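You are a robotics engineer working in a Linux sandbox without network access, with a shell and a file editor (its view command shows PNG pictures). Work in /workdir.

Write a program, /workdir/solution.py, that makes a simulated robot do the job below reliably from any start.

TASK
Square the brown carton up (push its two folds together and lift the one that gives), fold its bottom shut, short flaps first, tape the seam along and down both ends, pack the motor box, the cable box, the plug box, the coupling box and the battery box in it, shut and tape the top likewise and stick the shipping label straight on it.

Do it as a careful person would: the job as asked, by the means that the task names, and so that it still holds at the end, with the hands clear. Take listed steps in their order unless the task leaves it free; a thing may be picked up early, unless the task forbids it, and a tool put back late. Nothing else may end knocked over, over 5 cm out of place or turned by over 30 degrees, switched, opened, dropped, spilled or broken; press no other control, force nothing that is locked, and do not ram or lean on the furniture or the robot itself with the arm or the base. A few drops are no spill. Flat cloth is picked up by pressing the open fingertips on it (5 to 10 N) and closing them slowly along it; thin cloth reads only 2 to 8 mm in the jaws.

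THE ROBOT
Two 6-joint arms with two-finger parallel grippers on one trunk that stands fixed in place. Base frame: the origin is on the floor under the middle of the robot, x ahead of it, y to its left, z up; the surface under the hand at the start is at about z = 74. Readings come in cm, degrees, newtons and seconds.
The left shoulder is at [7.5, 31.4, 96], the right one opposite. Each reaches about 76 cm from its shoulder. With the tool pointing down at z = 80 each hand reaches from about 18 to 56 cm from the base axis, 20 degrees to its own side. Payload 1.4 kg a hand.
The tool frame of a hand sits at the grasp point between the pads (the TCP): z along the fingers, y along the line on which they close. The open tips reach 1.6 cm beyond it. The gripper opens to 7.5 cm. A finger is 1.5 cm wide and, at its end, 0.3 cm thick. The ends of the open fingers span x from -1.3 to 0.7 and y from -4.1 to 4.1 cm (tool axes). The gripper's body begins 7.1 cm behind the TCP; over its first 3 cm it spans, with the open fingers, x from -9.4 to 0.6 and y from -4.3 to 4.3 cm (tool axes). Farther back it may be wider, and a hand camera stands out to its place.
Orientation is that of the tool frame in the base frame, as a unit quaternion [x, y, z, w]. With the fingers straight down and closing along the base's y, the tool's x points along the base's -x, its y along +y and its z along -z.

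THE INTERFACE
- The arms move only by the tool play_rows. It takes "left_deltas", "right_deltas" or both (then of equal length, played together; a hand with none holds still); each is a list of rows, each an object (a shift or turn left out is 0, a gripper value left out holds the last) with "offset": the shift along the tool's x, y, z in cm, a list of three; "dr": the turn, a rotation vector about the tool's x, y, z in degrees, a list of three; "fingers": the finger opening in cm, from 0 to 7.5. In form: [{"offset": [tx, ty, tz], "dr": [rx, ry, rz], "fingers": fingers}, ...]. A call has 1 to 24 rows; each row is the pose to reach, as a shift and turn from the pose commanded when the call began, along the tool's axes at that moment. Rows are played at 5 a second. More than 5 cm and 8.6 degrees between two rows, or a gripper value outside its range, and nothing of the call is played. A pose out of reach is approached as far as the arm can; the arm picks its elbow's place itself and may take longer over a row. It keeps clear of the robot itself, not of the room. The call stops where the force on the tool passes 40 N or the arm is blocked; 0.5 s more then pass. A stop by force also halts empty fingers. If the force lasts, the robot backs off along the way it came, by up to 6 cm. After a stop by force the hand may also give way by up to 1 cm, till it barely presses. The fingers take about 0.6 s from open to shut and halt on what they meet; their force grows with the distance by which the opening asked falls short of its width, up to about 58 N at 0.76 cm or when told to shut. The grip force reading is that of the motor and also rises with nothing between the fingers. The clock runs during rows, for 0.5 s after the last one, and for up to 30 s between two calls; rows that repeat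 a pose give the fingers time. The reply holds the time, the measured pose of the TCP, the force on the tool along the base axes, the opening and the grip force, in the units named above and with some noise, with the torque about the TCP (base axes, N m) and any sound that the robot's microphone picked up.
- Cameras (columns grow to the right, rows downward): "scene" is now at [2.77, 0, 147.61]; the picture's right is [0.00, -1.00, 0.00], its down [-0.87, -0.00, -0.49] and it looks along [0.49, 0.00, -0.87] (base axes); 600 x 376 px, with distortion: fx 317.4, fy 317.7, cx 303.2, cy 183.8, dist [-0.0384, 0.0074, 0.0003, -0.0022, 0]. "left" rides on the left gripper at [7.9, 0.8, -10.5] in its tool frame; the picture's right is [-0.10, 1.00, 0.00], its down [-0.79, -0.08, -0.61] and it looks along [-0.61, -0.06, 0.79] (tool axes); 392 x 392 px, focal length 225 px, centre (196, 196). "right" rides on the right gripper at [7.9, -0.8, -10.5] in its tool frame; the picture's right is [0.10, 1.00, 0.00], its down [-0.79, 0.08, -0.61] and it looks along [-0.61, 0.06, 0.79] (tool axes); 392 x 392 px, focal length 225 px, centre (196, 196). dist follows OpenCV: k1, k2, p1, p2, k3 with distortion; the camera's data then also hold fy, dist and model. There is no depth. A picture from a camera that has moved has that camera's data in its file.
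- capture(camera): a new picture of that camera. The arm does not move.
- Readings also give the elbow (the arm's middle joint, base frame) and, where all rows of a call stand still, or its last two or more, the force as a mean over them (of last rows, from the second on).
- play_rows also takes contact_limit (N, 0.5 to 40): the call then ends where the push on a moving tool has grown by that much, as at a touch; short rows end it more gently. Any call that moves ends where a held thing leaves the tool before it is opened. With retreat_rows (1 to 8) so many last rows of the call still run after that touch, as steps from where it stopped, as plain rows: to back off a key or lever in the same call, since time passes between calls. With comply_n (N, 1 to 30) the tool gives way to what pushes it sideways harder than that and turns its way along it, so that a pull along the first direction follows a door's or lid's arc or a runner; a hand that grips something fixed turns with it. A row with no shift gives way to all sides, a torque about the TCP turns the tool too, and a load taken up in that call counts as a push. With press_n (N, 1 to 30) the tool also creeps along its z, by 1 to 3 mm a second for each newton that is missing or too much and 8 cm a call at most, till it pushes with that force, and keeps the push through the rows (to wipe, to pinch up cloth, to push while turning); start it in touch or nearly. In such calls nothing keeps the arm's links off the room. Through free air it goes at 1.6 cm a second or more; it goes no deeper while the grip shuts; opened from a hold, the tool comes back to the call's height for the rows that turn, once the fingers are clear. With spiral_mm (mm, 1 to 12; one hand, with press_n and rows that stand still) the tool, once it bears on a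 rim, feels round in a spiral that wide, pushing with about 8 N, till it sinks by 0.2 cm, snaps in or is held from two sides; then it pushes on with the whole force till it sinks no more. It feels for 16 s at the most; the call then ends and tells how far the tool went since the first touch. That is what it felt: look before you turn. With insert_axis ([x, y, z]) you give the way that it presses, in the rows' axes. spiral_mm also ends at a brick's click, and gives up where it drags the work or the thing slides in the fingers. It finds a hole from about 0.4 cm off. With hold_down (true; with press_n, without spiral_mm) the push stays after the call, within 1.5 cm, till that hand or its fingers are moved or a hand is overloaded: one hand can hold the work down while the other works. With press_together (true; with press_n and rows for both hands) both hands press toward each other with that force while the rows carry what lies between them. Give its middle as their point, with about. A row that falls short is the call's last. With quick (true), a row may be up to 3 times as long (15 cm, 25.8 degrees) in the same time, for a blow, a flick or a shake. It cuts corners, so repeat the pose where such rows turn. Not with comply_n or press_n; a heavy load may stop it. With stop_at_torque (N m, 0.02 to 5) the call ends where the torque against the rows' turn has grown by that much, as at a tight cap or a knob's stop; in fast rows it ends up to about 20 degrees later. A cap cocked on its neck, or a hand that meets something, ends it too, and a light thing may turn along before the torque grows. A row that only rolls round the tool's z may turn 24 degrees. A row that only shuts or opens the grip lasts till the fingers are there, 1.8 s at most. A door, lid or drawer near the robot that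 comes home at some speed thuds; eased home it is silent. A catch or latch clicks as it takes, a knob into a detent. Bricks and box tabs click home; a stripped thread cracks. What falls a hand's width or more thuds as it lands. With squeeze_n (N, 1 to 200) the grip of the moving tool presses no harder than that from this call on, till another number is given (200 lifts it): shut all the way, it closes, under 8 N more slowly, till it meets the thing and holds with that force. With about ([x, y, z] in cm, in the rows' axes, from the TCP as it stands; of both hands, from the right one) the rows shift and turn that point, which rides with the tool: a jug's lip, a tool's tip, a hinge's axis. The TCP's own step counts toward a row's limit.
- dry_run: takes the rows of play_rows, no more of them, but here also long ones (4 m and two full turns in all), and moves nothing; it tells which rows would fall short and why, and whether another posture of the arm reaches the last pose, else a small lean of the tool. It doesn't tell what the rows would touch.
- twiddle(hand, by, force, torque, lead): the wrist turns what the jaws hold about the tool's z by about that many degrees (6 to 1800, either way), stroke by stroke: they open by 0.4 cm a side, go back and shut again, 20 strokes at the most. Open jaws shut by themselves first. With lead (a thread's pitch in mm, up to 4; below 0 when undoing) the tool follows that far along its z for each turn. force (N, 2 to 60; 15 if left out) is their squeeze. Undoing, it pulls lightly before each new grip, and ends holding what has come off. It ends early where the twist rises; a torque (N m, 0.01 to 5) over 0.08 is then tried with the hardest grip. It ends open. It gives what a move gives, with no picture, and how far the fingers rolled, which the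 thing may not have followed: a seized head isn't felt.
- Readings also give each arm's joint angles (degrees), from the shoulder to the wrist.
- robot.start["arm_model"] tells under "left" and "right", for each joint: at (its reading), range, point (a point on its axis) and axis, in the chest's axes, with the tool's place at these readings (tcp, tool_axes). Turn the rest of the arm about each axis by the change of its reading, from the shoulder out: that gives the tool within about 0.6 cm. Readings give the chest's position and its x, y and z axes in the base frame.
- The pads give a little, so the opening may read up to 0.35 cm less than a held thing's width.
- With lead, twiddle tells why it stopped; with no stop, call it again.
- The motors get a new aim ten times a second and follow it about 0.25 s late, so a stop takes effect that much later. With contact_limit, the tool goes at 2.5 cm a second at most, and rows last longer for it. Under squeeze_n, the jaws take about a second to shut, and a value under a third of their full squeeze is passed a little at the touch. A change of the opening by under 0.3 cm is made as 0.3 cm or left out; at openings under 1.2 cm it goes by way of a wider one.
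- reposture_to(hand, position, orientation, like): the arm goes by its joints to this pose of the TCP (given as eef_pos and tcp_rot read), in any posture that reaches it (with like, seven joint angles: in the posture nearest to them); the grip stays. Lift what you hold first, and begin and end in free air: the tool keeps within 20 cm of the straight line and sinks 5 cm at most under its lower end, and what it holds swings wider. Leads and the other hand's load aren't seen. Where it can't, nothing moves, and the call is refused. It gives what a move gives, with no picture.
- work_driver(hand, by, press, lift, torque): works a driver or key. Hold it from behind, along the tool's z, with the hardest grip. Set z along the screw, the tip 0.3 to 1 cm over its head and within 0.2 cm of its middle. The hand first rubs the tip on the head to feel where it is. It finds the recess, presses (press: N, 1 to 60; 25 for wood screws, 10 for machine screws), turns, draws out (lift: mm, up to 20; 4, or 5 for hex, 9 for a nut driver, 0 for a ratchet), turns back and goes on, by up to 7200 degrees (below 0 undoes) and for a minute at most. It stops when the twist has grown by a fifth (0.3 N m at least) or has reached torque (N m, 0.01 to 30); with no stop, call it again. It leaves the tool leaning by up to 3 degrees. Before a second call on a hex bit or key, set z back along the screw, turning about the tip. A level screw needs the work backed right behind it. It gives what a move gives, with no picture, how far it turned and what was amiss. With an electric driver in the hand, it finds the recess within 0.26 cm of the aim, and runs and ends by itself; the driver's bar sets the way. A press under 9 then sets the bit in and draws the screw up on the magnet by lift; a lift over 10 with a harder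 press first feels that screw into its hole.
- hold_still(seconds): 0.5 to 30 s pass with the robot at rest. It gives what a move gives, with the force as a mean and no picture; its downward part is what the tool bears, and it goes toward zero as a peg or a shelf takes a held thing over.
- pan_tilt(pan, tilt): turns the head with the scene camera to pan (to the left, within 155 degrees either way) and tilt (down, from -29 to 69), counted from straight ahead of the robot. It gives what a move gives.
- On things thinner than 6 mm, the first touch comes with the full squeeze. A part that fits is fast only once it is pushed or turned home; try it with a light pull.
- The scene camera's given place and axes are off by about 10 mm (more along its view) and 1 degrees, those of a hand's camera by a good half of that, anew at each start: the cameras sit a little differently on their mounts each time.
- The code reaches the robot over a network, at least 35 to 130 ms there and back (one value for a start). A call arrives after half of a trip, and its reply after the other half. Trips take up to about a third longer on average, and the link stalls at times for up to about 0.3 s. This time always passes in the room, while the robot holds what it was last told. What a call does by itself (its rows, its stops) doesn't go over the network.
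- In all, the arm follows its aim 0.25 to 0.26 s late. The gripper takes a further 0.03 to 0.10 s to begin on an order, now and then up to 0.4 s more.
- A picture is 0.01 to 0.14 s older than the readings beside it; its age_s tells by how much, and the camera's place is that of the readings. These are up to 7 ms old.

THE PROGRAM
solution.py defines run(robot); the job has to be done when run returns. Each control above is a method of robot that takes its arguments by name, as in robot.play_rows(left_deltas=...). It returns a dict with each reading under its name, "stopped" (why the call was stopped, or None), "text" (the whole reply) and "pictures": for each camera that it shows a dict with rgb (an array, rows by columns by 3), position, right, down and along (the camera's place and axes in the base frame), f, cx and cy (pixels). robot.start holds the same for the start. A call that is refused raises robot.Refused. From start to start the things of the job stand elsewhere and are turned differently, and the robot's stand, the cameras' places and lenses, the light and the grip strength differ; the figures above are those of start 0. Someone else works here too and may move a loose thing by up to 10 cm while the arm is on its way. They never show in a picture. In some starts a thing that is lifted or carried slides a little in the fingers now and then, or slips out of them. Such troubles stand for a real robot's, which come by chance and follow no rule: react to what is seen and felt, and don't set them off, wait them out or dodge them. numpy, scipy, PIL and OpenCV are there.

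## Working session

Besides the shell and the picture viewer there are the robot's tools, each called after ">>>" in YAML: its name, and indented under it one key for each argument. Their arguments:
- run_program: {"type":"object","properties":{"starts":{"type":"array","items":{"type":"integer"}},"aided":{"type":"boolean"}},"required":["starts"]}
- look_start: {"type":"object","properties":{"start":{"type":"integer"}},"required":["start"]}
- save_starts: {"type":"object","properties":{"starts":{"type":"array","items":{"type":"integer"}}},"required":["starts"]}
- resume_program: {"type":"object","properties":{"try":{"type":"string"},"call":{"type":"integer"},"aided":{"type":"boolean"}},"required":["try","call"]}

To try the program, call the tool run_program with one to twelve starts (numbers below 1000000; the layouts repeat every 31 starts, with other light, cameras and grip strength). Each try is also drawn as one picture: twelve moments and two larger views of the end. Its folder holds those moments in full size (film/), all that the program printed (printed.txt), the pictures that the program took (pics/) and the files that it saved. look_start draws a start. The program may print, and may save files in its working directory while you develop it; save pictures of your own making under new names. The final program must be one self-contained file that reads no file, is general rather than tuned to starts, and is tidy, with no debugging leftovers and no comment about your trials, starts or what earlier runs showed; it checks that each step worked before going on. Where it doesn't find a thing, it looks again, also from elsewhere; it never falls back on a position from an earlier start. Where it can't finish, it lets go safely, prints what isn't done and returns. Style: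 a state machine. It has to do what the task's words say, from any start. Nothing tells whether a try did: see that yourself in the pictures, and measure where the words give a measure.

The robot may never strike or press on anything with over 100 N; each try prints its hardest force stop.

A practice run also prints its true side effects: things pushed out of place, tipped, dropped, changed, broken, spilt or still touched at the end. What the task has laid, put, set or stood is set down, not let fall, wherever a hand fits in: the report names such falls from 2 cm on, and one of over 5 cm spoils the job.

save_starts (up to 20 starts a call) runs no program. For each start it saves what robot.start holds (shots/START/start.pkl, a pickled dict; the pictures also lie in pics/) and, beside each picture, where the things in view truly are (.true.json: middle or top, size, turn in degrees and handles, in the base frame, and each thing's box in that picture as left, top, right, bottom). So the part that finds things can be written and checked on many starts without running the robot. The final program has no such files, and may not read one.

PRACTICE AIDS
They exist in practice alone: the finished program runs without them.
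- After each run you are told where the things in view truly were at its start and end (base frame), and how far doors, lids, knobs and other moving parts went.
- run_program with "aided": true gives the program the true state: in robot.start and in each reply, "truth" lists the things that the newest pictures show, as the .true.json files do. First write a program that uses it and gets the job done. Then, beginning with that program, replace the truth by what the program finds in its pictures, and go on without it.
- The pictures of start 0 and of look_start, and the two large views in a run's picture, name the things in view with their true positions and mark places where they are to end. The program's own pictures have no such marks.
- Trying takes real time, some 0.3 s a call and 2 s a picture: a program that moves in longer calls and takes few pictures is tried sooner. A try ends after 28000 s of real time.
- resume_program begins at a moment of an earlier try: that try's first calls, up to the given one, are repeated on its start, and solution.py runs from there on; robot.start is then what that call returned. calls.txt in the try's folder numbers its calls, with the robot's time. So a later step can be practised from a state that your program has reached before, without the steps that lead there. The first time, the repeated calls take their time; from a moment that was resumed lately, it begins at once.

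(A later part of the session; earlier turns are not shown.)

```bash
cd /workdir && cat new/job.py
```

```text
def flap_path(C, flap, keys, angles, force, along=0):
    """Poses and pushes that fold a flap through these angles.

    keys give, for some angles, the fingertips' distance from the hinge and their heading, lean and roll."""
    out, distance, hinge = FLAPS[flap]
    poses, pushes = [], []
    for angle in angles:
        r, heading, lean, roll = (np.interp(angle, [key[0] for key in keys], column) for column in np.array(keys).T[1:])
        face = out * cos(angle) + Z * sin(angle)
        p = out * distance + Z * hinge + r * (Z * cos(angle) - out * sin(angle)) + 0.25 * face + along * X
        poses.append(C @ tip(p, aim(heading, lean, roll)))
        pushes.append(-C[:3, :3] @ face * force * np.clip(angle / 20 + 0.15, 0, 1))
    return poses, pushes


def box_grip(size, lean, offset, heading=0):
    """The tool's pose in a box's frame."""
    depth = min(0.7 + 0.02 * lean, size[2] - 2.1)
    return pose(turn(Z, heading) @ vec(offset, 0, size[2] / 2 - depth), aim(heading, lean))


def gun_grip(lean, along, depth, heading):
    """The tool's pose in the gun's frame, on the handle, with the fingers leaning toward the nose."""
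    R = turn(Y, -lean) @ aim(heading, 0)
    return pose(vec(along, HANDLE[1], 0) + R[:, 2] * depth, R)


class Job:
    """The state machine. A state is a method that does one step, checks it and gives the next state."""
    STATES = {"survey": "find the things", "stage_gun": "lay the tape gun ready", "clear": "make room for the carton",
              "square": "square the carton up", "turn_over": "stand the carton bottom up",
              "bottom_short": "fold the bottom's short flaps", "bottom_long": "fold the bottom's long flaps", "tape_bottom": "tape the bottom",
              "turn_upright": "turn the carton upright", "pack": "pack the boxes",
              "top_short": "fold the top's short flaps", "top_long": "fold the top's long flaps", "tape_top": "tape the top",
              "label": "stick the label on", "return_gun": "put the tape gun back"}
    TRIES = 5

    # Where the carton is worked on (x, y, yaw): across the robot's front, or so that the right arm can tape it, or label it.
    ACROSS, HOME, LABELLING = (42, 0, -90), (43, 0, -33), (48, 3, 25)
    CARRYING_GRIP, TAPING_GRIP = gun_grip(0, -6.5, 0.6, 0), gun_grip(15, -5.3, 1.2, 180)

    # Corner angle, push, share of the shift, right tip below its fold, left tip up its wall, and the hands' leans.
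    SQUARING = [(9, 10, 0, 0, 0, 28, 0), (9, 22, 0, 0, 0, 28, 0), (20, 10, 0, 0, 0, 28, 0), (32, 6, 0, 0, 0, 28, 0), (45, 4, 0, 0.5, 0, 28, 0),
                (60, 3, 0, 1.5, 0, 28, 0), (75, 3, 0, 2.5, 0, 28, 0), (80, 2, 0, 2.5, 1.5, 30, 0), (90, 2, 1, 2.5, 2, 36, 0),
                (105, 3, 1, 3, 4, 52, 10), (120, 3, 1, 3, 5, 62, 20), (137, 6, 1, 3, 6, 68, 25), (120, 1, 1, 3, 5, 62, 20), (100, 0, 1, 3, 5, 62, 10)]

    # A box's place in the carton (x, y), its tilt toward the middle as it goes in, and the lean and offset of its grip.
    SLOTS = {"motor": (-3.6, 4.9, 17, 8, 4.1), "cable": (-4.7, -4.4, 15, 4, 3.6), "plug": (7.3, 5.1, 20, 33, -1.3),
             "coupling": (3.7, -3.5, 13, 20, 0), "battery": (8.4, -4.3, 20, 39, -0.7)}

    def __init__(self, robot):
        self.bench = Bench(robot)
        self.rig, self.eyes, self.room = self.bench.rig, self.bench.eyes, self.bench.room
        self.gun_home = self.gun_ready = None
        self.packed = []
        self.state, self.failures = "survey", collections.Counter()

    def run(self):
        while self.state != "done":
            self.step()
            if self.failures[self.state] >= self.TRIES:
                names = list(self.STATES)
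                print("Not done:", "; ".join(self.STATES[name] for name in names[names.index(self.state):]))
                return
        print("The carton is packed, taped and labelled.")

    def step(self):
        try:
            self.state = getattr(self, self.state)()
        except Trouble as trouble:
            print("Could not %s: %s." % (self.STATES[self.state], trouble))
            self.failures[self.state] += 1
            for _ in range(3):
                with contextlib.suppress(Trouble):
                    self.bench.let_go()
                    break

    # Making ready

    def survey(self):
        bench, room = self.bench, self.room
        room.things["unknown"] = [block(pose((60, 0, TABLE + 4)), (90, 130, 8)), block(pose((80, 0, TABLE + 16)), (28, 130, 32))]
        self.rig.park()
        bench.note_carton(self.eyes.calibrate(), "lying")
        room.things["board"] = self.eyes.surroundings(self.eyes.capture("scene"))
        bench.look("gun", "label", *BOXES)
        del room.things["unknown"]
        return "stage_gun"

    def site(self):
        """Balls that cover the room which the carton and the hands need until the carton stands."""
        F = flat(*self.bench.carton[:3])
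        balls = [[(*apply(F, (x, y, 2)), 2.5) for x in np.linspace(-13, 13, 8) for y in np.linspace(-29, 14, 13)], [(*self.HOME[:2], TABLE, 19)]]
        for h, poses in self.squaring()[0].items():
            centres, radii = self.room.balls(h, np.array([self.rig.solve(h, T) for T in poses]), 0)
            balls += [np.column_stack([row, radii + 0.7]) for row in centres]
        return np.vstack(balls)

    def elbow_room(self, name, T, site):
        """The gap from a thing at T to the site, and its least gap to another thing or the table's edge."""
        blocks = self.bench.blocks(name, T)
        points = corners(blocks[:1] if name == "gun" else blocks)[0]
        balls = GUN_BALLS if name == "gun" else box_balls(self.eyes.size[name])
        others = (distances(apply(T, balls[:, :3]), self.room.blocks(("table", "trunk", "carton", name))) - balls[:, 3:]).min()
        return (distances(site[:, :3], blocks).min(1) - site[:, 3]).min(), min(others, min(map(self.eyes.inside_table, points)) + 2)

    def stage_gun(self):
        """Turn the gun so that the right hand can take it as it must for taping."""
        bench = self.bench
        bench.look("gun", "carton")
        site = self.site()

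        def merit(G):
            free, apart = self.elbow_room("gun", G, site)
            if min(free, apart) < 0:
                return min(free, apart) - 200
            poses = [back(G @ grip, way) for grip in (self.CARRYING_GRIP, self.TAPING_GRIP) for way in (0, 7)]
            return self.rig.rate("right", poses, 5.5, ["gun"]) + 3 * min(free, 2) + 3 * min(apart, 4)
        self.gun_ready = max((flat(x, y, yaw, GUN_HEIGHT) for x in range(28, 53, 3) for y in range(-55, -30, 3) for yaw in range(35, 80, 10)), key=merit)
        bench.pick("right", "gun", self.CARRYING_GRIP, 2.1, 200)
        if self.gun_home is None:
            self.gun_home = bench.hold[3]
        bench.put(self.gun_ready)
        bench.look("gun")
        if np.any(np.array(gap(bench.place["gun"], self.gun_ready)) > (3, 12)):
            raise Trouble("the gun does not lie as it was put")
        return "clear"

    def clear(self):
        """Move the boxes that lie where the carton is made, or that it would cut off from the left arm."""
        bench = self.bench
        bench.look("carton")
        site, base = self.site(), self.rig.arm["left"].base
        way = {name: np.linalg.norm((bench.place[name][:3, 3] - base)[:2]) for name in BOXES}
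        astray = [name for name in sorted(BOXES, key=way.get)
                  if way[name] > 55 or bench.place[name][1, 3] < 22 or self.elbow_room(name, bench.place[name], site)[0] < 0]
        if not astray:
            return "square"
        if any(self.restage(name, site) for name in astray) or any(self.draw_in(name) for name in astray if way[name] > 45):
            self.failures["clear"] += 0.2
            return "clear"
        raise Trouble("the %s box cannot be got at" % astray[0])

    def packing_grip(self, name, B):
        """How well a box at B can be taken as it must be for its slot when its turn comes, and its frame the better way round."""
        size, gone = self.eyes.size[name], list(BOXES)[:list(BOXES).index(name) + 1]
        grip = box_grip(size, *self.SLOTS[name][3:])
        frames = [B @ flat(0, 0, yaw, 0) for yaw in (0, 180)]
        rates = [self.rig.rate("left", [F @ grip, back(F @ grip, 7)], min(size[1] + 3.3, 7.5), gone) for F in frames]
        return max(rates), frames[int(np.argmax(rates))], grip

    def rate_grip(self, name, B, grip, width):
        T = B @ grip
        return self.rig.rate("left", [T, back(T, 7), up(back(T, 2), 3)], min(width + 3.3, 7.5), [name])

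    def grips(self, name):
        """The grips with which a box can be taken where it lies, each with its width, the best first."""
        size = self.eyes.size[name]
        grips = [(box_grip(size, lean, offset, 90 * k), size[1 - k % 2]) for k in range(4) if size[1 - k % 2] < 6.1
                 for lean in (-30, -15, 0, 15, 30, 40, 48) for offset in {0, -max(size[k % 2] / 2 - 2.5, 0)}]
        rated = [(self.rate_grip(name, self.bench.place[name], *grip), grip) for grip in grips]
        return [grip for rate, grip in sorted(rated, key=lambda r: 2 * np.linalg.norm(r[1][0][:2, 3]) - r[0]) if rate > 5]

    def restage(self, name, site):
        """Set a box down where it is out of the way and can be taken for packing. Tells whether there was a way to."""
        bench, base = self.bench, self.rig.arm["left"].base
        grips, spots = self.grips(name)[:6], []
        for r, angle, yaw in itertools.product(range(21, 55, 3), range(-8, 66, 6), range(-60, 91, 30)) if grips else ():
            S = box_pose((*(base + turn(Z, angle) @ (r * X))[:2], angle + yaw), self.eyes.size[name])
            free, apart = self.elbow_room(name, S, site)
            if free > 1.2 and apart > 1.5 and S[1, 3] > 24:
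                rate = self.packing_grip(name, S)[0]
                spots.append((min(rate, 20) / 3 + min(apart, 5) + 0.5 * min(free, 3) - abs(yaw) / 45 - gap(bench.place[name], S)[0] / 25, rate, S))
        for _, rate, S in sorted(spots, key=lambda spot: -spot[0]):
            for (grip, width), yaw in itertools.product(grips, (0, 180)) if rate > 8 else ():
                if self.rate_grip(name, S @ flat(0, 0, yaw, 0), grip, width) > 8:
                    bench.pick("left", name, grip, width, 35)
                    bench.regauge((3, 25))
                    bench.put(S @ flat(0, 0, yaw, 0))
                    return True
        return False

    def draw_in(self, name):
        """Hook a finger over the far edge of a box that is too far to grip, and pull. Tells whether there was a way to."""
        bench, rig = self.bench, self.rig
        B, size = bench.place[name], self.eyes.size[name]
        others = self.room.blocks(("table", "trunk", "carton", name))
        balls, carton = box_balls(size), self.room.things["carton"]

        def hook(B, heading, aside, lean, roll, pull):
            d = turn(Z, heading) @ X
            start, run = aside * np.cross(Z, d) @ B[:3, :2], d @ B[:3, :2]
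            edge = ((vec(*size[:2]) / 2 - start * np.sign(run)) / (np.abs(run) + 1e-6)).min()
            p = B[:3, 3] + aside * np.cross(Z, d) + d * (edge + 0.7) + Z * (size[2] / 2 - 0.7 * cos(lean) / sin(lean))
            return [tip(p - d * way + Z * height, aim(heading, lean, roll)) for way, height in ((1, 3), (0, 1), (0, 0), (pull, 0), (pull, 4))]
        plans, radial = [], bearing(B[:3, 3] - rig.arm["left"].base)
        for heading in radial + vec(0, -15, 15, -30, 30):
            swept = [apply(B, balls[:, :3]) - turn(Z, heading) @ X * way for way in range(1, 10)]
            pull = sum(1 for _ in itertools.takewhile(lambda p: distances(p, others).min() > 3 and distances(p, carton).min() > 0.3, swept))
            for aside, (lean, roll) in itertools.product((0, -1, 1, -1.8, 1.8), ((45, 0), (55, 90), (55, -90), (62, 90), (62, -90), (68, 90), (68, -90))):
                plan = (heading, aside, lean, roll, max(pull, 2))
                if pull and rig.rate("left", hook(B, *plan), 0, [name]) > 3:
                    plans.append((pull * cos(2 * (heading - radial)) - 2 * abs(aside) - lean / 5, plan))
        if not plans:
            return False
        plan = max(plans)[1]
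        rig.reach({"left": hook(B, *plan)[0]}, {"left": 0})
        if not bench.spot(self.eyes.capture("left"), name) or gap(B, bench.place[name])[0] > 2:
            raise Trouble("the %s box is no longer where it was" % name)
        path = hook(bench.place[name], *plan)
        rig.follow({"left": path[1:2]})
        rig.settle("left")
        rig.follow({"left": path[2:]}, step=1, push={"left": [-3 * Z, -3 * Z, NONE]})
        bench.note(name, pose(turn(Z, plan[0]) @ X * -plan[4]) @ B)
        bench.look(name)
        return True

    # Making the carton

    def squaring(self):
        """Poses and pushes for the hands that open the carton and bend it past square, and the carton's place after them."""
        x, y, yaw, corner = self.bench.carton
        F = flat(x, y, yaw)
        keys = [key for key in self.SQUARING if key[0] > corner + 5 or key[0] > 90]
        keys = [(corner if corner > 10 else 0, 4, 0, *keys[0][3:5], 28, 0)] + keys

        def plan(along, shift, pitch):
            poses, pushes = {h: [] for h in HANDS}, {h: [] for h in HANDS}
            for angle, force, share, depth, rise, *leans in keys:
                r = 17 - depth * (angle > 90)
                points = (vec(along, 12.3 - rise * cos(angle), 0.1 + rise * sin(angle)),
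                          vec(along, -11.8 - r * cos(angle) - 0.15 * depth, max(r * sin(angle) - depth * (angle <= 90) - 0.3, 0.1)))
                for h, p, lean in zip(HANDS, points, leans):
                    poses[h].append(F @ tip(p - share * shift * Y, turn(Y, -pitch) @ tool(vec(0, -SIDE[h] * sin(lean), -cos(lean)), -X)))
                    pushes[h].append(F[:3, :3] @ unit(points[1] - points[0]) * SIDE[h] * force - 2 * Z * (p[2] < 0.2))
            for h in HANDS:
                out = F[:3, 1] * SIDE[h]
                poses[h] = [pose(1.6 * out + z * Z) @ poses[h][0] for z in (5, 1.2, 0)] + poses[h] + [pose(7 * out + 2 * Z) @ poses[h][-1]]
                pushes[h] = [NONE, NONE, -1.5 * Z] + pushes[h] + [NONE]
            return poses, pushes
        options = []
        for along, shift in itertools.product((0, -3, 3), (0, 5, 10)):
            plans = [(*plan(along, shift, pitch), 0.3 * abs(pitch)) for pitch in (0, 10, -10, 20, -20, 30)]
            rated = {h: max(((self.rig.rate(h, poses[h], 0, ["carton", "gun", *BOXES]) - cost, poses[h], pushes[h]) for poses, pushes, cost in plans),
                            key=first) for h in HANDS}
            place = apply(F, -shift * Y)
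            options.append((min(r[0] for r in rated.values()) - abs(along) - 0.5 * abs(place[1]), rated, (*place[:2], yaw)))
        _, rated, place = max(options, key=first)
        return {h: rated[h][1] for h in HANDS}, {h: rated[h][2] for h in HANDS}, place

    def square(self):
        """Push the folds together, lift the right one, and bend the walls past square so that they stay."""
< truncated lines 255-316 >
...eight * sin(t)) + Z * (foot * sin(t) + height * (cos(t) - 1) + 0.1)
               for t in np.linspace(bearing((height, foot)) - 3, 0, 6)]
        top = vec(*start[0][:2], TABLE + 20)
        rise = [(start[0] * (1 - t) + top * t, *start[1:]) for t in (0, 0.5, 1)]
        self.clamp(*self.clamping(half, rise + [(p, *stop[1:]) for p in [vec(*arc[0][:2], top[2]), *arc, stop[0]]]))

    def move_carton(self, place):
        """Bring the standing carton to its place, held by its long or its short walls as the arms can, and give its frame."""
        bench = self.bench

        def plan(C, E, half, side, share):
            frames = [C] + [up(blend(C, E, t), 0.4) for t in np.linspace(0, 1, 5)] + [E]
            clamping = self.clamping(half, [(apply(F, 2 * Z), bearing(F[:3, 0]) + side, 0) for F in frames])
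            return clamping[0] + 30 * share * (clamping[0] > 0), clamping, E
        for _ in range(5):
            C, D = bench.look("carton"), standing(place, bench.stance)
            if np.all(np.array(gap(C, D)) < (1.5, 5)):
                return C
            _, clamping, E = max((plan(C, blend(C, D, share), half, side, share) for share in (1, 0.75, 0.5) for half, side in ((8.9, 90), (12.3, 180))),
                             key=first)
            self.clamp(*clamping)
            bench.note_carton((*E[:2, 3], bearing(E[:3, 0]), *bench.carton[3:]))
        raise Trouble("the carton does not come to its place")

    def turn_over(self):
        bench = self.bench
        C = bench.look("carton")
        self.swing(12.4, (apply(C, -2.9 * Z), bearing(C[:3, 0]), 0), (vec(*self.ACROSS[:2], MIDDLE["bottom up"] + 2.9), 90, 0), 8.7, 0)
        bench.note_carton((*self.ACROSS, 90, *OPEN), "bottom up")
        bench.look("carton")
        return "bottom_short"

    def fold(self, C, work, angles, force):
        """Lead flaps through these angles; work gives each hand's flap, its keys and the place along it."""
        paths = {h: flap_path(C, flap, keys, angles, force, along) for h, (flap, keys, along) in work.items()}
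        self.rig.follow({h: path[0] for h, path in paths.items()}, step=1.1 if force else 2, push={h: path[1] for h, path in paths.items()})

    def before_flaps(self, C, work):
        """Bring the fingers to the outside of standing flaps."""
        goals = {h: pose(3 * C[:3, :3] @ FLAPS[flap][0]) @ flap_path(C, flap, keys, [-3], 0, along)[0][0] for h, (flap, keys, along) in work.items()}
        self.bench.approach(goals, dict.fromkeys(work, 0))

    def check_folded(self, work, most=2.5):
        for h, (flap, _, _) in work.items():
            if np.linalg.norm(self.rig.lag(h)) > most:
                raise Trouble("the %s flap does not give" % flap)

    def crease(self, C, work, angle, force, rest):
        """Fold two flaps that face each other to this angle, hold them so that the creases set, and let them come back to rest."""
        self.before_flaps(C, work)
        self.fold(C, work, np.linspace(-3, angle, 12), force)
        self.check_folded(work)
        self.rig.wait(4)
        self.leave_flaps(C, work, angle, rest)

    def leave_flaps(self, C, work, angle, rest):
        self.fold(C, work, np.linspace(angle, rest - 25, 5), 0)
        self.rig.follow({h: [up(back(self.rig.aimed(h), 3), 1.5)] for h in work})
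        self.bench.note_flaps(**{flap: rest for flap, _, _ in work.values()})

    def bottom_short(self):
        C = self.move_carton(self.ACROSS)
        work = {h: (flap, [(0, 5.5, heading, 58, 0), (90, 5.5, heading, 35, 0), (150, 5.5, heading, 15, 0)], 0)
                for h, flap, heading in (("left", "near", 0), ("right", "far", 180))}
        self.crease(C, work, 154, 3, 92)
        return "bottom_long"

    def bottom_long(self):
        C = self.move_carton(self.HOME)
        work = {h: (h, [(0, 7, heading, 60, 0), (90, 7, heading, 42, 0)], 0) for h, heading in (("left", -50), ("right", 90))}
        self.crease(C, work, 92, 5, 54)
        return "tape_bottom"

    def tape(self):
        """Run the gun up the far end, along the seam and down the near end, while the left hand holds the flaps and the carton."""
        bench, rig = self.bench, self.rig
        self.move_carton(self.HOME)
        bench.look("gun")
        bench.pick("right", "gun", self.TAPING_GRIP, 2.1, 200)
        top, drift = up(bench.frame(), LID), np.zeros(3)

        def gun_at(x, z, pitch):
            R = np.column_stack([vec(-cos(pitch), 0, -sin(pitch)), vec(sin(pitch), 0, -cos(pitch)), -Y])
            return top @ pose(vec(x, 0, z) - drift - R @ ROLLER, R) @ bench.hold[2]

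        def roll(*keys):
            """A key gives the roller's place along the seam and over the top, the gun's pitch, and the push along and up. Gives the height reached."""
            rig.follow({"right": [gun_at(*key[:3]) for key in keys]}, step=1, deg=3,
                       push={"right": [top[:3, :3] @ vec(key[3], 0, key[4]) for key in keys]})
            _, aside, height = apply(inv(top) @ rig.now["right"], rig.point["right"])
            drift[1] = np.clip(drift[1] + 0.6 * aside, -1, 1)
            return height

        def left_at(x, y, z, heading, lean):
            return top @ tip((x, y, z), aim(heading, lean))
        bench.approach({"right": gun_at(17, -4, 92), "left": left_at(-7, 0, 8, 0, 35)}, {"left": 7.5})
        bench.regauge((1.5, 10))
        rig.follow({"left": [left_at(-7, 0, z, 0, 35) for z in (4, 0.1, 0)]}, step=1, push={"left": [NONE, -8 * Z, -14 * Z]})
        if rig.lag("left")[2] > 1.5:
            raise Trouble("the flaps do not lie flat")
        bench.note_flaps(**dict(zip(FLAPS, SHUT)))
        roll((15, -5.3, 92, 0, 0))
        rig.settle("right")
        roll((13.6, -5.3, 92, 0, 0), (13.5, -5.3, 92, -7, 0), (13.5, -1.7, 92, -7, 0.7))
        roll((13.5, -1.5, 92, -1.5, 0.7), (13.4, 1.2, 93, -1, 0.7), (12, 1.6, 95, -0.5, 0))
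        if abs(roll((11.7, 1.15, 96, -0.5, -7), (8, 1.15, 100, -1, -8), (2, 1.15, 100, -1, -8)) - 1.15) > 1.5:
            raise Trouble("the roller does not run on the seam")
        rig.follow({"left": [left_at(-7, y, z, 0, 35) for y, z in ((0, 0), (0, 5), (14, 7))]}, step=2, fingers={"left": 7.5})
        roll((-4, 1.15, 120, -1, -8))
        roll((-10.5, 1.15, 148, -1, -7))
        rig.travel({"left": left_at(3, 8, 4, -57, 55)}, {"left": 0})
        rig.follow({"left": [left_at(1, 1, z, -57, 55) for z in (1.5, 0.2, 0)]}, step=1, push={"left": [NONE, NONE, -14 * Z]})
        roll((-11.5, 1.15, 150, -1, -6))
        if not any(roll((-13, 0.8, 150, -0.7 * pull, -3)) < 0.6 for pull in range(1, 7)):
            raise Trouble("the roller does not come over the edge")
        roll((-13.7, -1.2, 150, 0.5, -1), (-13.5, -1.6, 150, 7, -0.5))
        roll((-13.5, -5.1, 150, 8, -0.7))
        roll((-13.5, -5.1, 150, 0, 0), (-17, -5, 143, 0, 0), (-23, -4, 120, 0, 0))
        rig.follow({"left": [left_at(1, 1, 0, -57, 55), left_at(3, 8, 5, -57, 55)]})
        rig.park("left")
        bench.put(self.gun_ready)
        self.check_tape()

    def check_tape(self):
        bench, eyes = self.bench, self.eyes
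        top = up(bench.look("carton"), LID)
        if min(bench.carton[4::2]) < 78 or not eyes.taped(eyes.capture("scene"), apply(top, np.outer(range(-10, 11, 2), X)), top[:3, 1]):
            raise Trouble("the tape does not hold the whole seam")
        for hand, end in (("left", "near"), ("right", "far")):
            out, distance, _ = FLAPS[end]
            points = apply(top, [out * (distance + 0.2) - depth * Z for depth in (1.3, 2.5, 3.7)])
            if not any(eyes.taped(pic, points, top[:3, 1]) for pic in eyes.views(hand, points[1], 3, top[:3, :3] @ out)):
                raise Trouble("there is no tape down the %s end" % end)

    def tape_bottom(self):
        self.tape()
        return "turn_upright"

    def turn_upright(self):
        bench = self.bench
        C = bench.look("carton")
        D = standing(self.HOME, "upright")
        self.swing(8.9, (apply(C, (-2.6, 0, -3.2)), bearing(C[:3, 1]), 0), (apply(D, (2.6, 0, 3.2)), bearing(D[:3, 1]), 30), 14.8, 3)
        bench.note_carton((*self.HOME, 90, *OPEN), "upright")
        bench.look("carton")
        return "pack"

    # Packing and closing

    def way_in(self, slot, grip, opening):
        """Poses of the hand, from over the carton down to a slot, that keep it and the box clear of walls and flaps."""
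        arm, C = self.rig.arm["left"], self.bench.frame()
        gaps = self.rig.gauge("left", opening)
        moves = list(itertools.product((-1.5, 0, 1.5), (-1.5, 0, 1.5), (-8, -4, 0, 4), (-5, 0, 5)))
        path = [up(slot @ grip, 2.5), up(slot @ grip, 5)]
        for _ in range(6):
            T = path[-1]
            poses = [pose(T[:3, 3] + C[:3, :3] @ vec(x, y, 2.8), turn(C[:3, 1], pitch) @ turn(C[:3, 0], side) @ T[:3, :3]) for x, y, pitch, side in moves]
            Q, margins = zip(*(arm.ik(T) for T in poses))
            merit = np.minimum(np.minimum(gaps(np.array(Q)).min((1, 2)), np.array(margins) / 6), 2.5) - np.abs(moves) @ (0.03, 0.03, 0.01, 0.01)
            path.append(poses[int(np.argmax(merit))])
        return path[::-1]

    def pack(self):
        """Put the next box in."""
        bench, rig = self.bench, self.rig
        name = next(name for name in BOXES if name not in self.packed)
        self.move_carton(self.HOME)
        if name not in bench.seen:
            bench.look(name)
        rate, bench.place[name], grip = self.packing_grip(name, bench.place[name])
        if rate < 6:
            site = np.array([(*self.HOME[:2], TABLE, 21)])
            if not self.restage(name, site) and not self.draw_in(name):
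                raise Trouble("the %s box cannot be got at" % name)
            self.failures["pack"] += 0.2
            return "pack"
        size, (x, y, tilt, _, _) = self.eyes.size[name], self.SLOTS[name]
        edge = vec(0, -np.sign(y) * size[1] / 2, -size[2] / 2)
        slot = pose((x, y + edge[1], FLOOR), turn(X, tilt * np.sign(y))) @ pose(-edge)
        bench.pick("left", name, grip, size[1], 35)
        C = bench.frame()
        bench.approach({"left": self.way_in(C @ slot, grip, size[1])[0]}, {})
        path = self.way_in(C @ slot, bench.regauge((1.2, 9)), size[1])
        try:
            rig.follow({"left": path[:-1]})
            rig.settle("left")
            bench.lower(C @ slot)
            self.packed.append(name)
            self.room.things[name] = [block(C @ pose((x, y, FLOOR + size[2] / 2)), size)]
        finally:
            rig.follow({"left": [T for T in path[::-1] if T[2, 3] > rig.now["left"][2, 3]] or path[:1]}, step=2)
        return "pack" if len(self.packed) < len(BOXES) else "top_short"

    def top_short(self):
        C = self.move_carton(self.HOME)
        work = {"left": ("near", [(0, 6.5, 0, 60, 0), (80, 6, 0, 45, 0), (118, 6, 0, 35, 0)], 0),
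                "right": ("far", [(0, 7, 105, 40, 90), (60, 6, 105, 20, 90), (118, 6, 105, 10, 90)], 0)}
        self.crease(C, work, 116, 3.5, 69)
        return "top_long"

    def top_long(self):
        """The left hand holds both short flaps down, with its fingertips and its camera's housing, till the right flap lies over them."""
        bench, rig = self.bench, self.rig
        C = bench.look("carton")
        right, left = ({h: (h, [(0, 7.5, heading, 65, 0), (90, 7, heading, 45, 0)], along)} for h, heading, along in (("right", 90, 5), ("left", -50, -1)))

        def brace(z, y=3.6):
            return C @ tip((7.8, y, z), aim(0, 49, 5))
        bench.approach({"left": brace(12.7)}, {"left": 0})
        rig.carry("left", point=vec(3, 0, -3))
        rig.follow({"left": [brace(8.7)]}, step=1)
        rig.settle("left")
        rig.follow({"left": [brace(4.7), brace(2.5), brace(2.5)]}, step=1, push={"left": [-3 * Z, -9 * Z, -13 * Z]})
        self.before_flaps(C, right)
        self.fold(C, right, (-3, 8, 20, 35, 48, 60), 7.5)
        self.check_folded(right)
        rig.follow({"left": [brace(3.7), brace(8.7), brace(14.7, 6.6)]})
        rig.carry("left")
        self.fold(C, right, (70, 80, 90), 7)
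        rig.press({"right": -14 * Z})
        bench.note_flaps(right=90, far=90, near=90)
        self.before_flaps(C, left)
        self.fold(C, left, (-3, 8, 20, 35, 50, 65, 80, 91), 7.5)
        self.check_folded(left)
        rig.press(dict.fromkeys(HANDS, -10 * Z))
        rig.wait(3)
        self.leave_flaps(C, {**left, **right}, 91, 52)
        return "tape_top"

    def tape_top(self):
        self.tape()
        return "label"

    def label(self):
        """Draw the label off its feeder by its free end, lay it beside the seam and rub it down."""
        bench, rig = self.bench, self.rig
        self.move_carton(self.LABELLING)
        top = bench.look("carton", "label") @ pose((0, -3.7, LID))

        def grip(heading, roll):
            return tip((-3.9, 0, -0.6), aim(heading, 68, roll))

        def laying(heading, roll):
            return [top @ tip((x, 0, z), aim(heading, 72, roll)) for x, z in ((-3, 9), (-3, 4.5), (-3.6, 2.5), (-3.9, 0.8), (-6, 1), (-9, 1.5), (-9, 4))]

        def taking(*hold):
            return [bench.place["label"] @ pose((-way, 0, 0.8 * rise)) @ grip(*hold) for way, rise in ((5, 1), (0, 0), (2, 2), (8, 8))]

        def rubbing(x, y, z):
            return top @ tip((x, y, z), aim(-90, 42))
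        hold = max(itertools.product(range(-20, 25, 5), (-90, 90)),
                   key=lambda hold: rig.rate("right", taking(*hold) + laying(*hold), 0, ["label", "carton"]) - 0.5 * abs(hold[0]))
        bench.pick("right", "label", grip(*hold), 0, 200, vec(-5, 0, 0.8))
        rig.follow({"right": taking(*hold)[2:]}, step=1)
        rig.carry("right", [(0, 0, z, 4) for z in (4, 8)])
        path = laying(*hold)
        bench.approach({"right": path[0]}, {})
        rig.follow({"right": path[1:4]}, step=0.7)
        rig.carry("right")
        rig.travel({"left": rubbing(4.5, 0, 4)}, {"left": 0})
        rig.follow({"left": [rubbing(4.5, 0, 0.5), rubbing(4.5, 0, 0), rubbing(0.5, 0, 0)]}, step=1, push={"left": [NONE, -6 * Z, -6 * Z]})
        rig.grip("right", 1.2)
        rig.follow({"right": path[4:]}, step=0.8)
        rig.follow({"left": [rubbing(0.5, 0, 0), rubbing(0.5, 0, 3)]})
        rig.park("right")
        for y in (0, -2.6, 2.6):
            for end in (-5, 5):
                rig.follow({"left": [rubbing(0, y, 1.5), rubbing(0, y, 0), rubbing(end, y, 0), rubbing(end, y, 1.5)]}, push={"left": [NONE, -5 * Z, -5 * Z, NONE]})
        bench.look("carton")
        return "done"

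    def return_gun(self):
        bench = self.bench
        bench.look("gun")
        bench.pick("right", "gun", self.CARRYING_GRIP, 2.1, 200)
        bench.put(self.gun_home)
        bench.look("gun")
        if np.any(np.array(gap(bench.place["gun"], self.gun_home)) > (2.5, 15)):
            raise Trouble("the gun does not lie where it was found")
        return "done"


def run(robot):
    Job(robot).run()
```

```bash
cd /workdir && sed -n 252,320p new/job.py
```

```text
    def square(self):
        """Push the folds together, lift the right one, and bend the walls past square so that they stay."""
        bench, rig = self.bench, self.rig
        bench.look("carton")
        poses, pushes, place = self.squaring()

        def go(part, step=1.2):
            rig.follow({h: poses[h][part] for h in HANDS}, step=step, deg=4, push={h: pushes[h][part] for h in HANDS})
        bench.approach({h: poses[h][0] for h in HANDS}, dict.fromkeys(HANDS, 0))
        go(slice(1, 2))
        rig.settle(*HANDS)
        go(slice(2, 4), 0.3)
        go(slice(4, -3))
        rig.wait(3)
        go(slice(-3, None))
        bench.note_carton((*place, 87))
        rig.park()
        for corner in (87, 45, 5):
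            bench.note_carton((*place, corner))
            if bench.spot(self.eyes.capture("scene"), "carton"):
                break
        if not 78 < bench.carton[3] < 102:
            raise Trouble("its corners stand at %.0f degrees" % bench.carton[3])
        return "turn_over"

    def clamping(self, half, stations):
        """Poses and pushes that lead the carton between the backs of two fingers, and how well the arms can take them.

        A station gives the point midway between the fingers, the bearing of the left one from there, and their spin about that line.
        Each finger touches with one corner of its tip, so that the carton is free to swing."""
        start, stop = stations[0], stations[-1]
        weight = sum(WEIGHT[name] for name in self.packed)
        squeeze, lift = 6.5 + 0.5 * weight, 0.45 * weight
        keys = ([(start[0] + 3 * Z, *start[1:], 3, 0, 0), (*start, 1.5, 0, 0), (*start, 0, 0, 0), (*start, 0, squeeze, 0)]
                + [(*station, 0, squeeze, lift) for station in stations[1:-1]] + [(*stop, 0, squeeze, 0), (*stop, 0.3, 0, 0), (*stop, 4, 0, 0)])

        def way(h, angle):
            poses, pushes = [], []
            for p, heading, spin, clear, inward, upward in keys:
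                a = turn(Z, heading) @ X
                out = SIDE[h] * a
                R = turn(a, angle + spin) @ tool(np.cross(a, Z) * cos(38) - out * sin(38), -Z - 0.15 * out)
                poses.append(tip(p + out * (half + clear) - 0.55 * R[:, 0], R))
                pushes.append(upward * Z - inward * out)
            return self.rig.rate(h, poses, 0, ["carton", *self.packed]), poses, pushes
        ways = {h: max((way(h, angle) for angle in range(0, 160, 5)), key=first) for h in HANDS}
        return min(w[0] for w in ways.values()), ways

    def clamp(self, rate, ways):
        rig = self.rig
        if rate < -15:
            raise Trouble("the hands cannot get at the carton's sides")
        self.bench.approach({h: ways[h][1][0] for h in HANDS}, dict.fromkeys(HANDS, 0))
        rig.follow({h: ways[h][1][1:2] for h in HANDS})
        rig.settle(*HANDS)
        for part, step in ((slice(2, 4), 0.5), (slice(4, -2), 0.9), (slice(-2, None), 1.5)):
            rig.follow({h: ways[h][1][part] for h in HANDS}, step=step, deg=4, push={h: ways[h][2][part] for h in HANDS})

    def swing(self, half, start, stop, foot, ahead):
        """Lift the carton off its middle, so that its weight swings it over, and tip it down over the edge that hangs lowest.

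        start and stop are stations. That edge ends foot behind the point held; it is first put down farther ahead than that."""
        way, height = turn(Z, stop[1] - 90) @ X, stop[0][2] - TABLE
        arc = [stop[0] + way * (ahead - foot + foot * cos(t) - height * sin(t)) + Z * (foot * sin(t) + height * (cos(t) - 1) + 0.1)
               for t in np.linspace(bearing((height, foot)) - 3, 0, 6)]
        top = vec(*start[0][:2], TABLE + 20)
        rise = [(start[0] * (1 - t) + top * t, *start[1:]) for t in (0, 0.5, 1)]
        self.clamp(*self.clamping(half, rise + [(p, *stop[1:]) for p in [vec(*arc[0][:2], top[2]), *arc, stop[0]]]))
```

```bash
cd /workdir && cat new/bench.py new/model.py
```

```text
class Bench:
    """Keeps track of the things on the table, picks them up and sets them down."""
    LOOKOUTS = {"left": ((35, 35), (55, 35), (60, 12), (30, 12)), "right": ((38, -38), (62, -35), (50, -12))}

    def __init__(self, robot):
        self.rig = Rig(robot)
        self.eyes = Eyes(self.rig)
        self.room = self.rig.room
        self.place, self.seen = {}, []
        self.hold = None
        self.stance, self.carton = "lying", None

    def blocks(self, name, T):
        return [block(T, self.eyes.size[name])] if name in BOXES else gun_blocks(T) if name == "gun" else feeder_blocks(T)

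    def note(self, name, T):
        self.place[name] = T
        self.room.things[name] = self.blocks(name, T)

    def shape(self, values):
        return lying_blocks(values) if self.stance == "lying" else standing_blocks(values, self.stance)

    def note_carton(self, values, stance=None):
        self.stance, self.carton = stance or self.stance, vec(*values)
        self.room.things["carton"] = self.shape(self.carton)

    def note_flaps(self, **angles):
        self.note_carton([*self.carton[:4]] + [angles.get(flap, now) for flap, now in zip(FLAPS, self.carton[4:])])

    def frame(self):
        return lying(*self.carton) if self.stance == "lying" else standing(self.carton, self.stance)

    def spot(self, pic, name, anywhere=True):
        """Look for a thing in the picture, first where it was, and note it if it is there."""
        if name == "carton":
            spread = (3, 3, 8, 20) if self.stance == "lying" else (3, 3, 8, 2) + (8,) * 4
            values = self.eyes.carton(pic, self.shape, self.carton, spread, anywhere)
            if values is not None:
                self.note_carton(values)
            return values is not None
        T = self.eyes.thing(pic, name, self.place[name]) if name in self.place else None
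        if T is None and anywhere:
            T = self.eyes.thing(pic, name, taken=self.room.blocks(("table", "trunk", "unknown", name)))
        if T is not None:
            self.note(name, T)
        return T is not None

    def look(self, *names):
        """Look over the table with the arms aside. What the head misses of the things named, a hand looks for."""
        self.rig.park()
        pic = self.eyes.capture("scene")
        self.seen = [name for name in dict.fromkeys(("carton", *names, *self.place)) if self.spot(pic, name)]
        for name in (name for name in names if name not in self.seen):
            hand = "right" if name in ("gun", "label") else "left"
            last = self.frame() if name == "carton" else self.place.get(name)
            targets = ([] if last is None else [last[:2, 3]]) + list(self.LOOKOUTS[hand])
            views = (pic for p in targets for pic in self.eyes.views(hand, vec(*p, TABLE + 3), 2))
            if not any(self.spot(pic, name) for pic in views):
                raise Trouble("the %s is not to be seen" % name)
        return self.frame()

    def approach(self, goals, fingers):
        """Bring the hands near the carton, and see that it is still where it was."""
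        before = self.carton
        self.rig.reach(goals, fingers)
        if not self.spot(self.eyes.capture("scene"), "carton", False) or gap(flat(*before[:3]), flat(*self.carton[:3]))[0] > 1:
            raise Trouble("the carton is no longer where it was")
        self.note_carton(before)

    def pick(self, hand, name, grip, width, squeeze, way=None):
        """Grip a thing after a close look. grip is the tool's pose in the thing's frame, way the shift from which it comes in."""
        rig = self.rig
        way = -7 * grip[:3, 2] if way is None else way
        before, opening = self.place[name], min(width + 3.3, 7.5) if width else 5.5
        rig.reach({hand: before @ pose(way) @ grip}, {hand: opening})
        if not self.spot(self.eyes.capture(hand), name) or np.any(np.array(gap(before, self.place[name])) > (2, 15)):
            raise Trouble("the %s is no longer where it was" % name)
        T = self.place[name]
        rig.follow({hand: [T @ pose(0.55 * way) @ grip]})
        rig.settle(hand)
        rig.follow({hand: [T @ grip]}, step=1)
        rig.grip(hand, 0, 6, squeeze_n=squeeze)
        if abs(rig.opening[hand] + 0.1 - width) > 0.55:
            rig.grip(hand, opening)
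            rig.follow({hand: [T @ pose(way) @ grip]})
            raise Trouble("the fingers have missed the %s" % name)
        if width:
            del self.room.things[name]
            self.carry(hand, name, grip, self.place.pop(name))
            rig.follow({hand: [up(T @ grip, 0.8), up(T @ pose(0.3 * way) @ grip, 3)]}, step=1)

    def carry(self, hand, name, grip, source):
        self.hold = (hand, name, grip, source)
        balls, centre, point = (GUN_BALLS, 2.5 * X, ROLLER) if name == "gun" else (box_balls(self.eyes.size[name]), NONE, NONE)
        B = inv(grip)
        self.rig.carry(hand, np.column_stack([apply(B, balls[:, :3]), balls[:, 3]]), WEIGHT[name], apply(B, centre), apply(B, point))

    def regauge(self, most):
        """See how the thing sits in the fingers now, and give that grip. It may have moved by most (cm, degrees)."""
        hand, name, grip, source = self.hold
        seen = self.eyes.held(hand, name, grip)
        if seen is not None:
            self.carry(hand, name, seen, source)
            if np.any(np.array(gap(grip, seen)) > most):
                raise Trouble("the %s has slid in the fingers" % name)
        return self.hold[2]

    def lower(self, T):
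        """Set the held thing down at T, from just above, and open the fingers a little."""
        rig = self.rig
        hand, name, grip, _ = self.hold
        rig.follow({hand: [up(T @ grip, 1.2)]}, step=1)
        rig.settle(hand)
        rig.follow({hand: [T @ grip]}, step=0.4)
        rig.carry(hand)
        rig.press({hand: -Z})
        self.hold = None
        rig.grip(hand, min(rig.opening[hand] + 0.9, 7.5))

    def put(self, T):
        """Set the held thing down on the table."""
        rig = self.rig
        hand, name, grip, _ = self.hold
        rig.travel({hand: up(T @ pose(-2 * grip[:3, 2]) @ grip, 3)})
        self.lower(T)
        self.note(name, T)
        rig.grip(hand, min(rig.opening[hand] + 1.5, 7.5), 2)
        rig.follow({hand: [back(T @ grip, 6)]})

    def let_go(self):
        """After trouble: set down what is held, back off and put the arms aside."""
        rig = self.rig
        if self.hold:
            hand, name, _, source = self.hold
            if rig.opening[hand] > 1:
                rig.back_off(hand)
                self.put(source)
            self.hold = None
            self.note(name, source)
        for h in HANDS:
            rig.carry(h)
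            rig.grip(h, max(rig.opening[h], 1.5), 2)
            rig.back_off(h)
        rig.park()


# The carton's frame lies at its middle, with x along the long walls. Flaps are listed in the order of FLAPS.
FLAPS = {"right": (-Y, 8.7, 5.05), "far": (X, 12.17, 4.65), "left": (Y, 8.7, 5.05), "near": (-X, 12.17, 4.65)}
OPEN, SHUT = (0, 0, 0, 0), (90, 90, 90, 90)
MIDDLE = {"bottom up": TABLE + 13.55, "upright": TABLE + 5.25}
LID, FLOOR = 5.27, -4.45

# Size (along the fingers, across them, height) and colour, in the order of packing.
BOXES = {"motor": ((12.5, 5.2, 4.3), "white"), "cable": ((11.0, 5.5, 3.6), "orange tape"), "plug": ((7.0, 4.8, 3.2), "green"),
         "coupling": ((4.2, 5.2, 4.0), "blue"), "battery": ((3.4, 6.0, 2.6), "yellow")}
WEIGHT = {"motor": 4.6, "cable": 1.8, "plug": 0.85, "coupling": 0.75, "battery": 0.35, "gun": 4.5}

# The gun's frame: x from the handle to the nose, z along the roll's axle, which stands upright on the table.
GUN_HEIGHT = TABLE + 2.9
HUB, HANDLE, ROLLER = vec(3.62, 1.15, 0), vec(-8.72, -1.44, 0), vec(13.9, -4.65, 0)
GUN_BALLS = np.array([(*HUB, 6.0), (9.5, -2.5, 0, 3.2), (13.5, -4.2, 0, 3.2)] + [(x, -1.44, 0, 1.8) for x in (-4, -7.5, -11, -14)])

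# The label's frame: x along it, away from the end that sticks out of the feeder.
LABEL, LABEL_HEIGHT = (11.4, 7.6, 0.02), TABLE + 7.5


def carton_blocks(C, corner, upper, lower):
    """The carton's walls and flaps. corner is the angle between two walls; a flap's angle is 90 when it is shut."""
    d, n = vec(-cos(corner), sin(corner), 0), vec(sin(corner), cos(corner), 0)
    walls = ((-8.5 * d - 0.2 * Y, -Y, 24.0), (12 * X + 0.17 * n, n, 17.0), (8.5 * d + 0.2 * Y, Y, 24.0), (-12 * X - 0.17 * n, -n, 17.0))
    blocks = []
    for (middle, out, width), (_, _, hinge), angles in zip(walls, FLAPS.values(), zip(upper, lower)):
        along = vec(-out[1], out[0], 0)
        blocks.append(block(C @ pose(middle, np.array([out, along, Z]).T), (0.38, width, 2 * hinge)))
        for end, angle in zip((Z, -Z), angles):
            run, face = end * cos(angle) - out * sin(angle), out * cos(angle) + end * sin(angle)
            blocks.append(block(C @ pose(middle + end * hinge + 4.25 * run, np.array([face, along, run]).T), (0.38, width - 0.6, 8.5)))
    return blocks


def lying(x, y, yaw, corner):
    """The frame of a carton that lies on a long wall, whose middle is at x, y; its top points along yaw."""
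    return flat(x, y, yaw) @ pose((0, -8.5 * cos(corner), 0.39 + 8.5 * sin(corner)), np.column_stack([Y, Z, X]))


def lying_blocks(values):
    return carton_blocks(lying(*values), values[3], OPEN, OPEN)


def standing(values, stance):
    return flat(*values[:3], MIDDLE[stance])


def standing_blocks(values, stance):
    """values: the carton's place and yaw, its corner angle and the angles of its upper flaps."""
    return carton_blocks(standing(values, stance), values[3], values[4:], OPEN if stance == "bottom up" else SHUT)


def box_balls(size):
    a, b, h = vec(*size) / 2 - 1
    return np.array([(x, y, z, 1.3) for x in np.linspace(-a, a, 2 + int(a)) for y in (-b, b) for z in (-h, h)])


def box_pose(values, size):
    return flat(*values[:3], TABLE + size[2] / 2)


def gun_blocks(G):
    return [block(G @ pose(HUB), (10.8, 10.8, 5.8)), block(G @ pose(HANDLE), (12.6, 2.2, 3)), block(G @ pose((12, -3, 0)), (6.5, 5.5, 5.8))]


def disc(T, radius, height):
    """A disc, made of strips."""
    return [block(T @ flat(0, 0, angle, 0), (2 * radius * cos(5), 2 * radius * sin(5), height)) for angle in range(0, 180, 10)]


def red_parts(G):
    """The gun's handle and the face of its hub."""
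    return [block(G @ pose(HANDLE), (12.4, 2.05, 2.6))] + disc(G @ pose(HUB + 2.45 * Z), 3.56, 0.1)


def feeder_blocks(L):
    return [block(L @ pose((2.7, 0, -3.8)), (11, 11.5, 7.5))]
```

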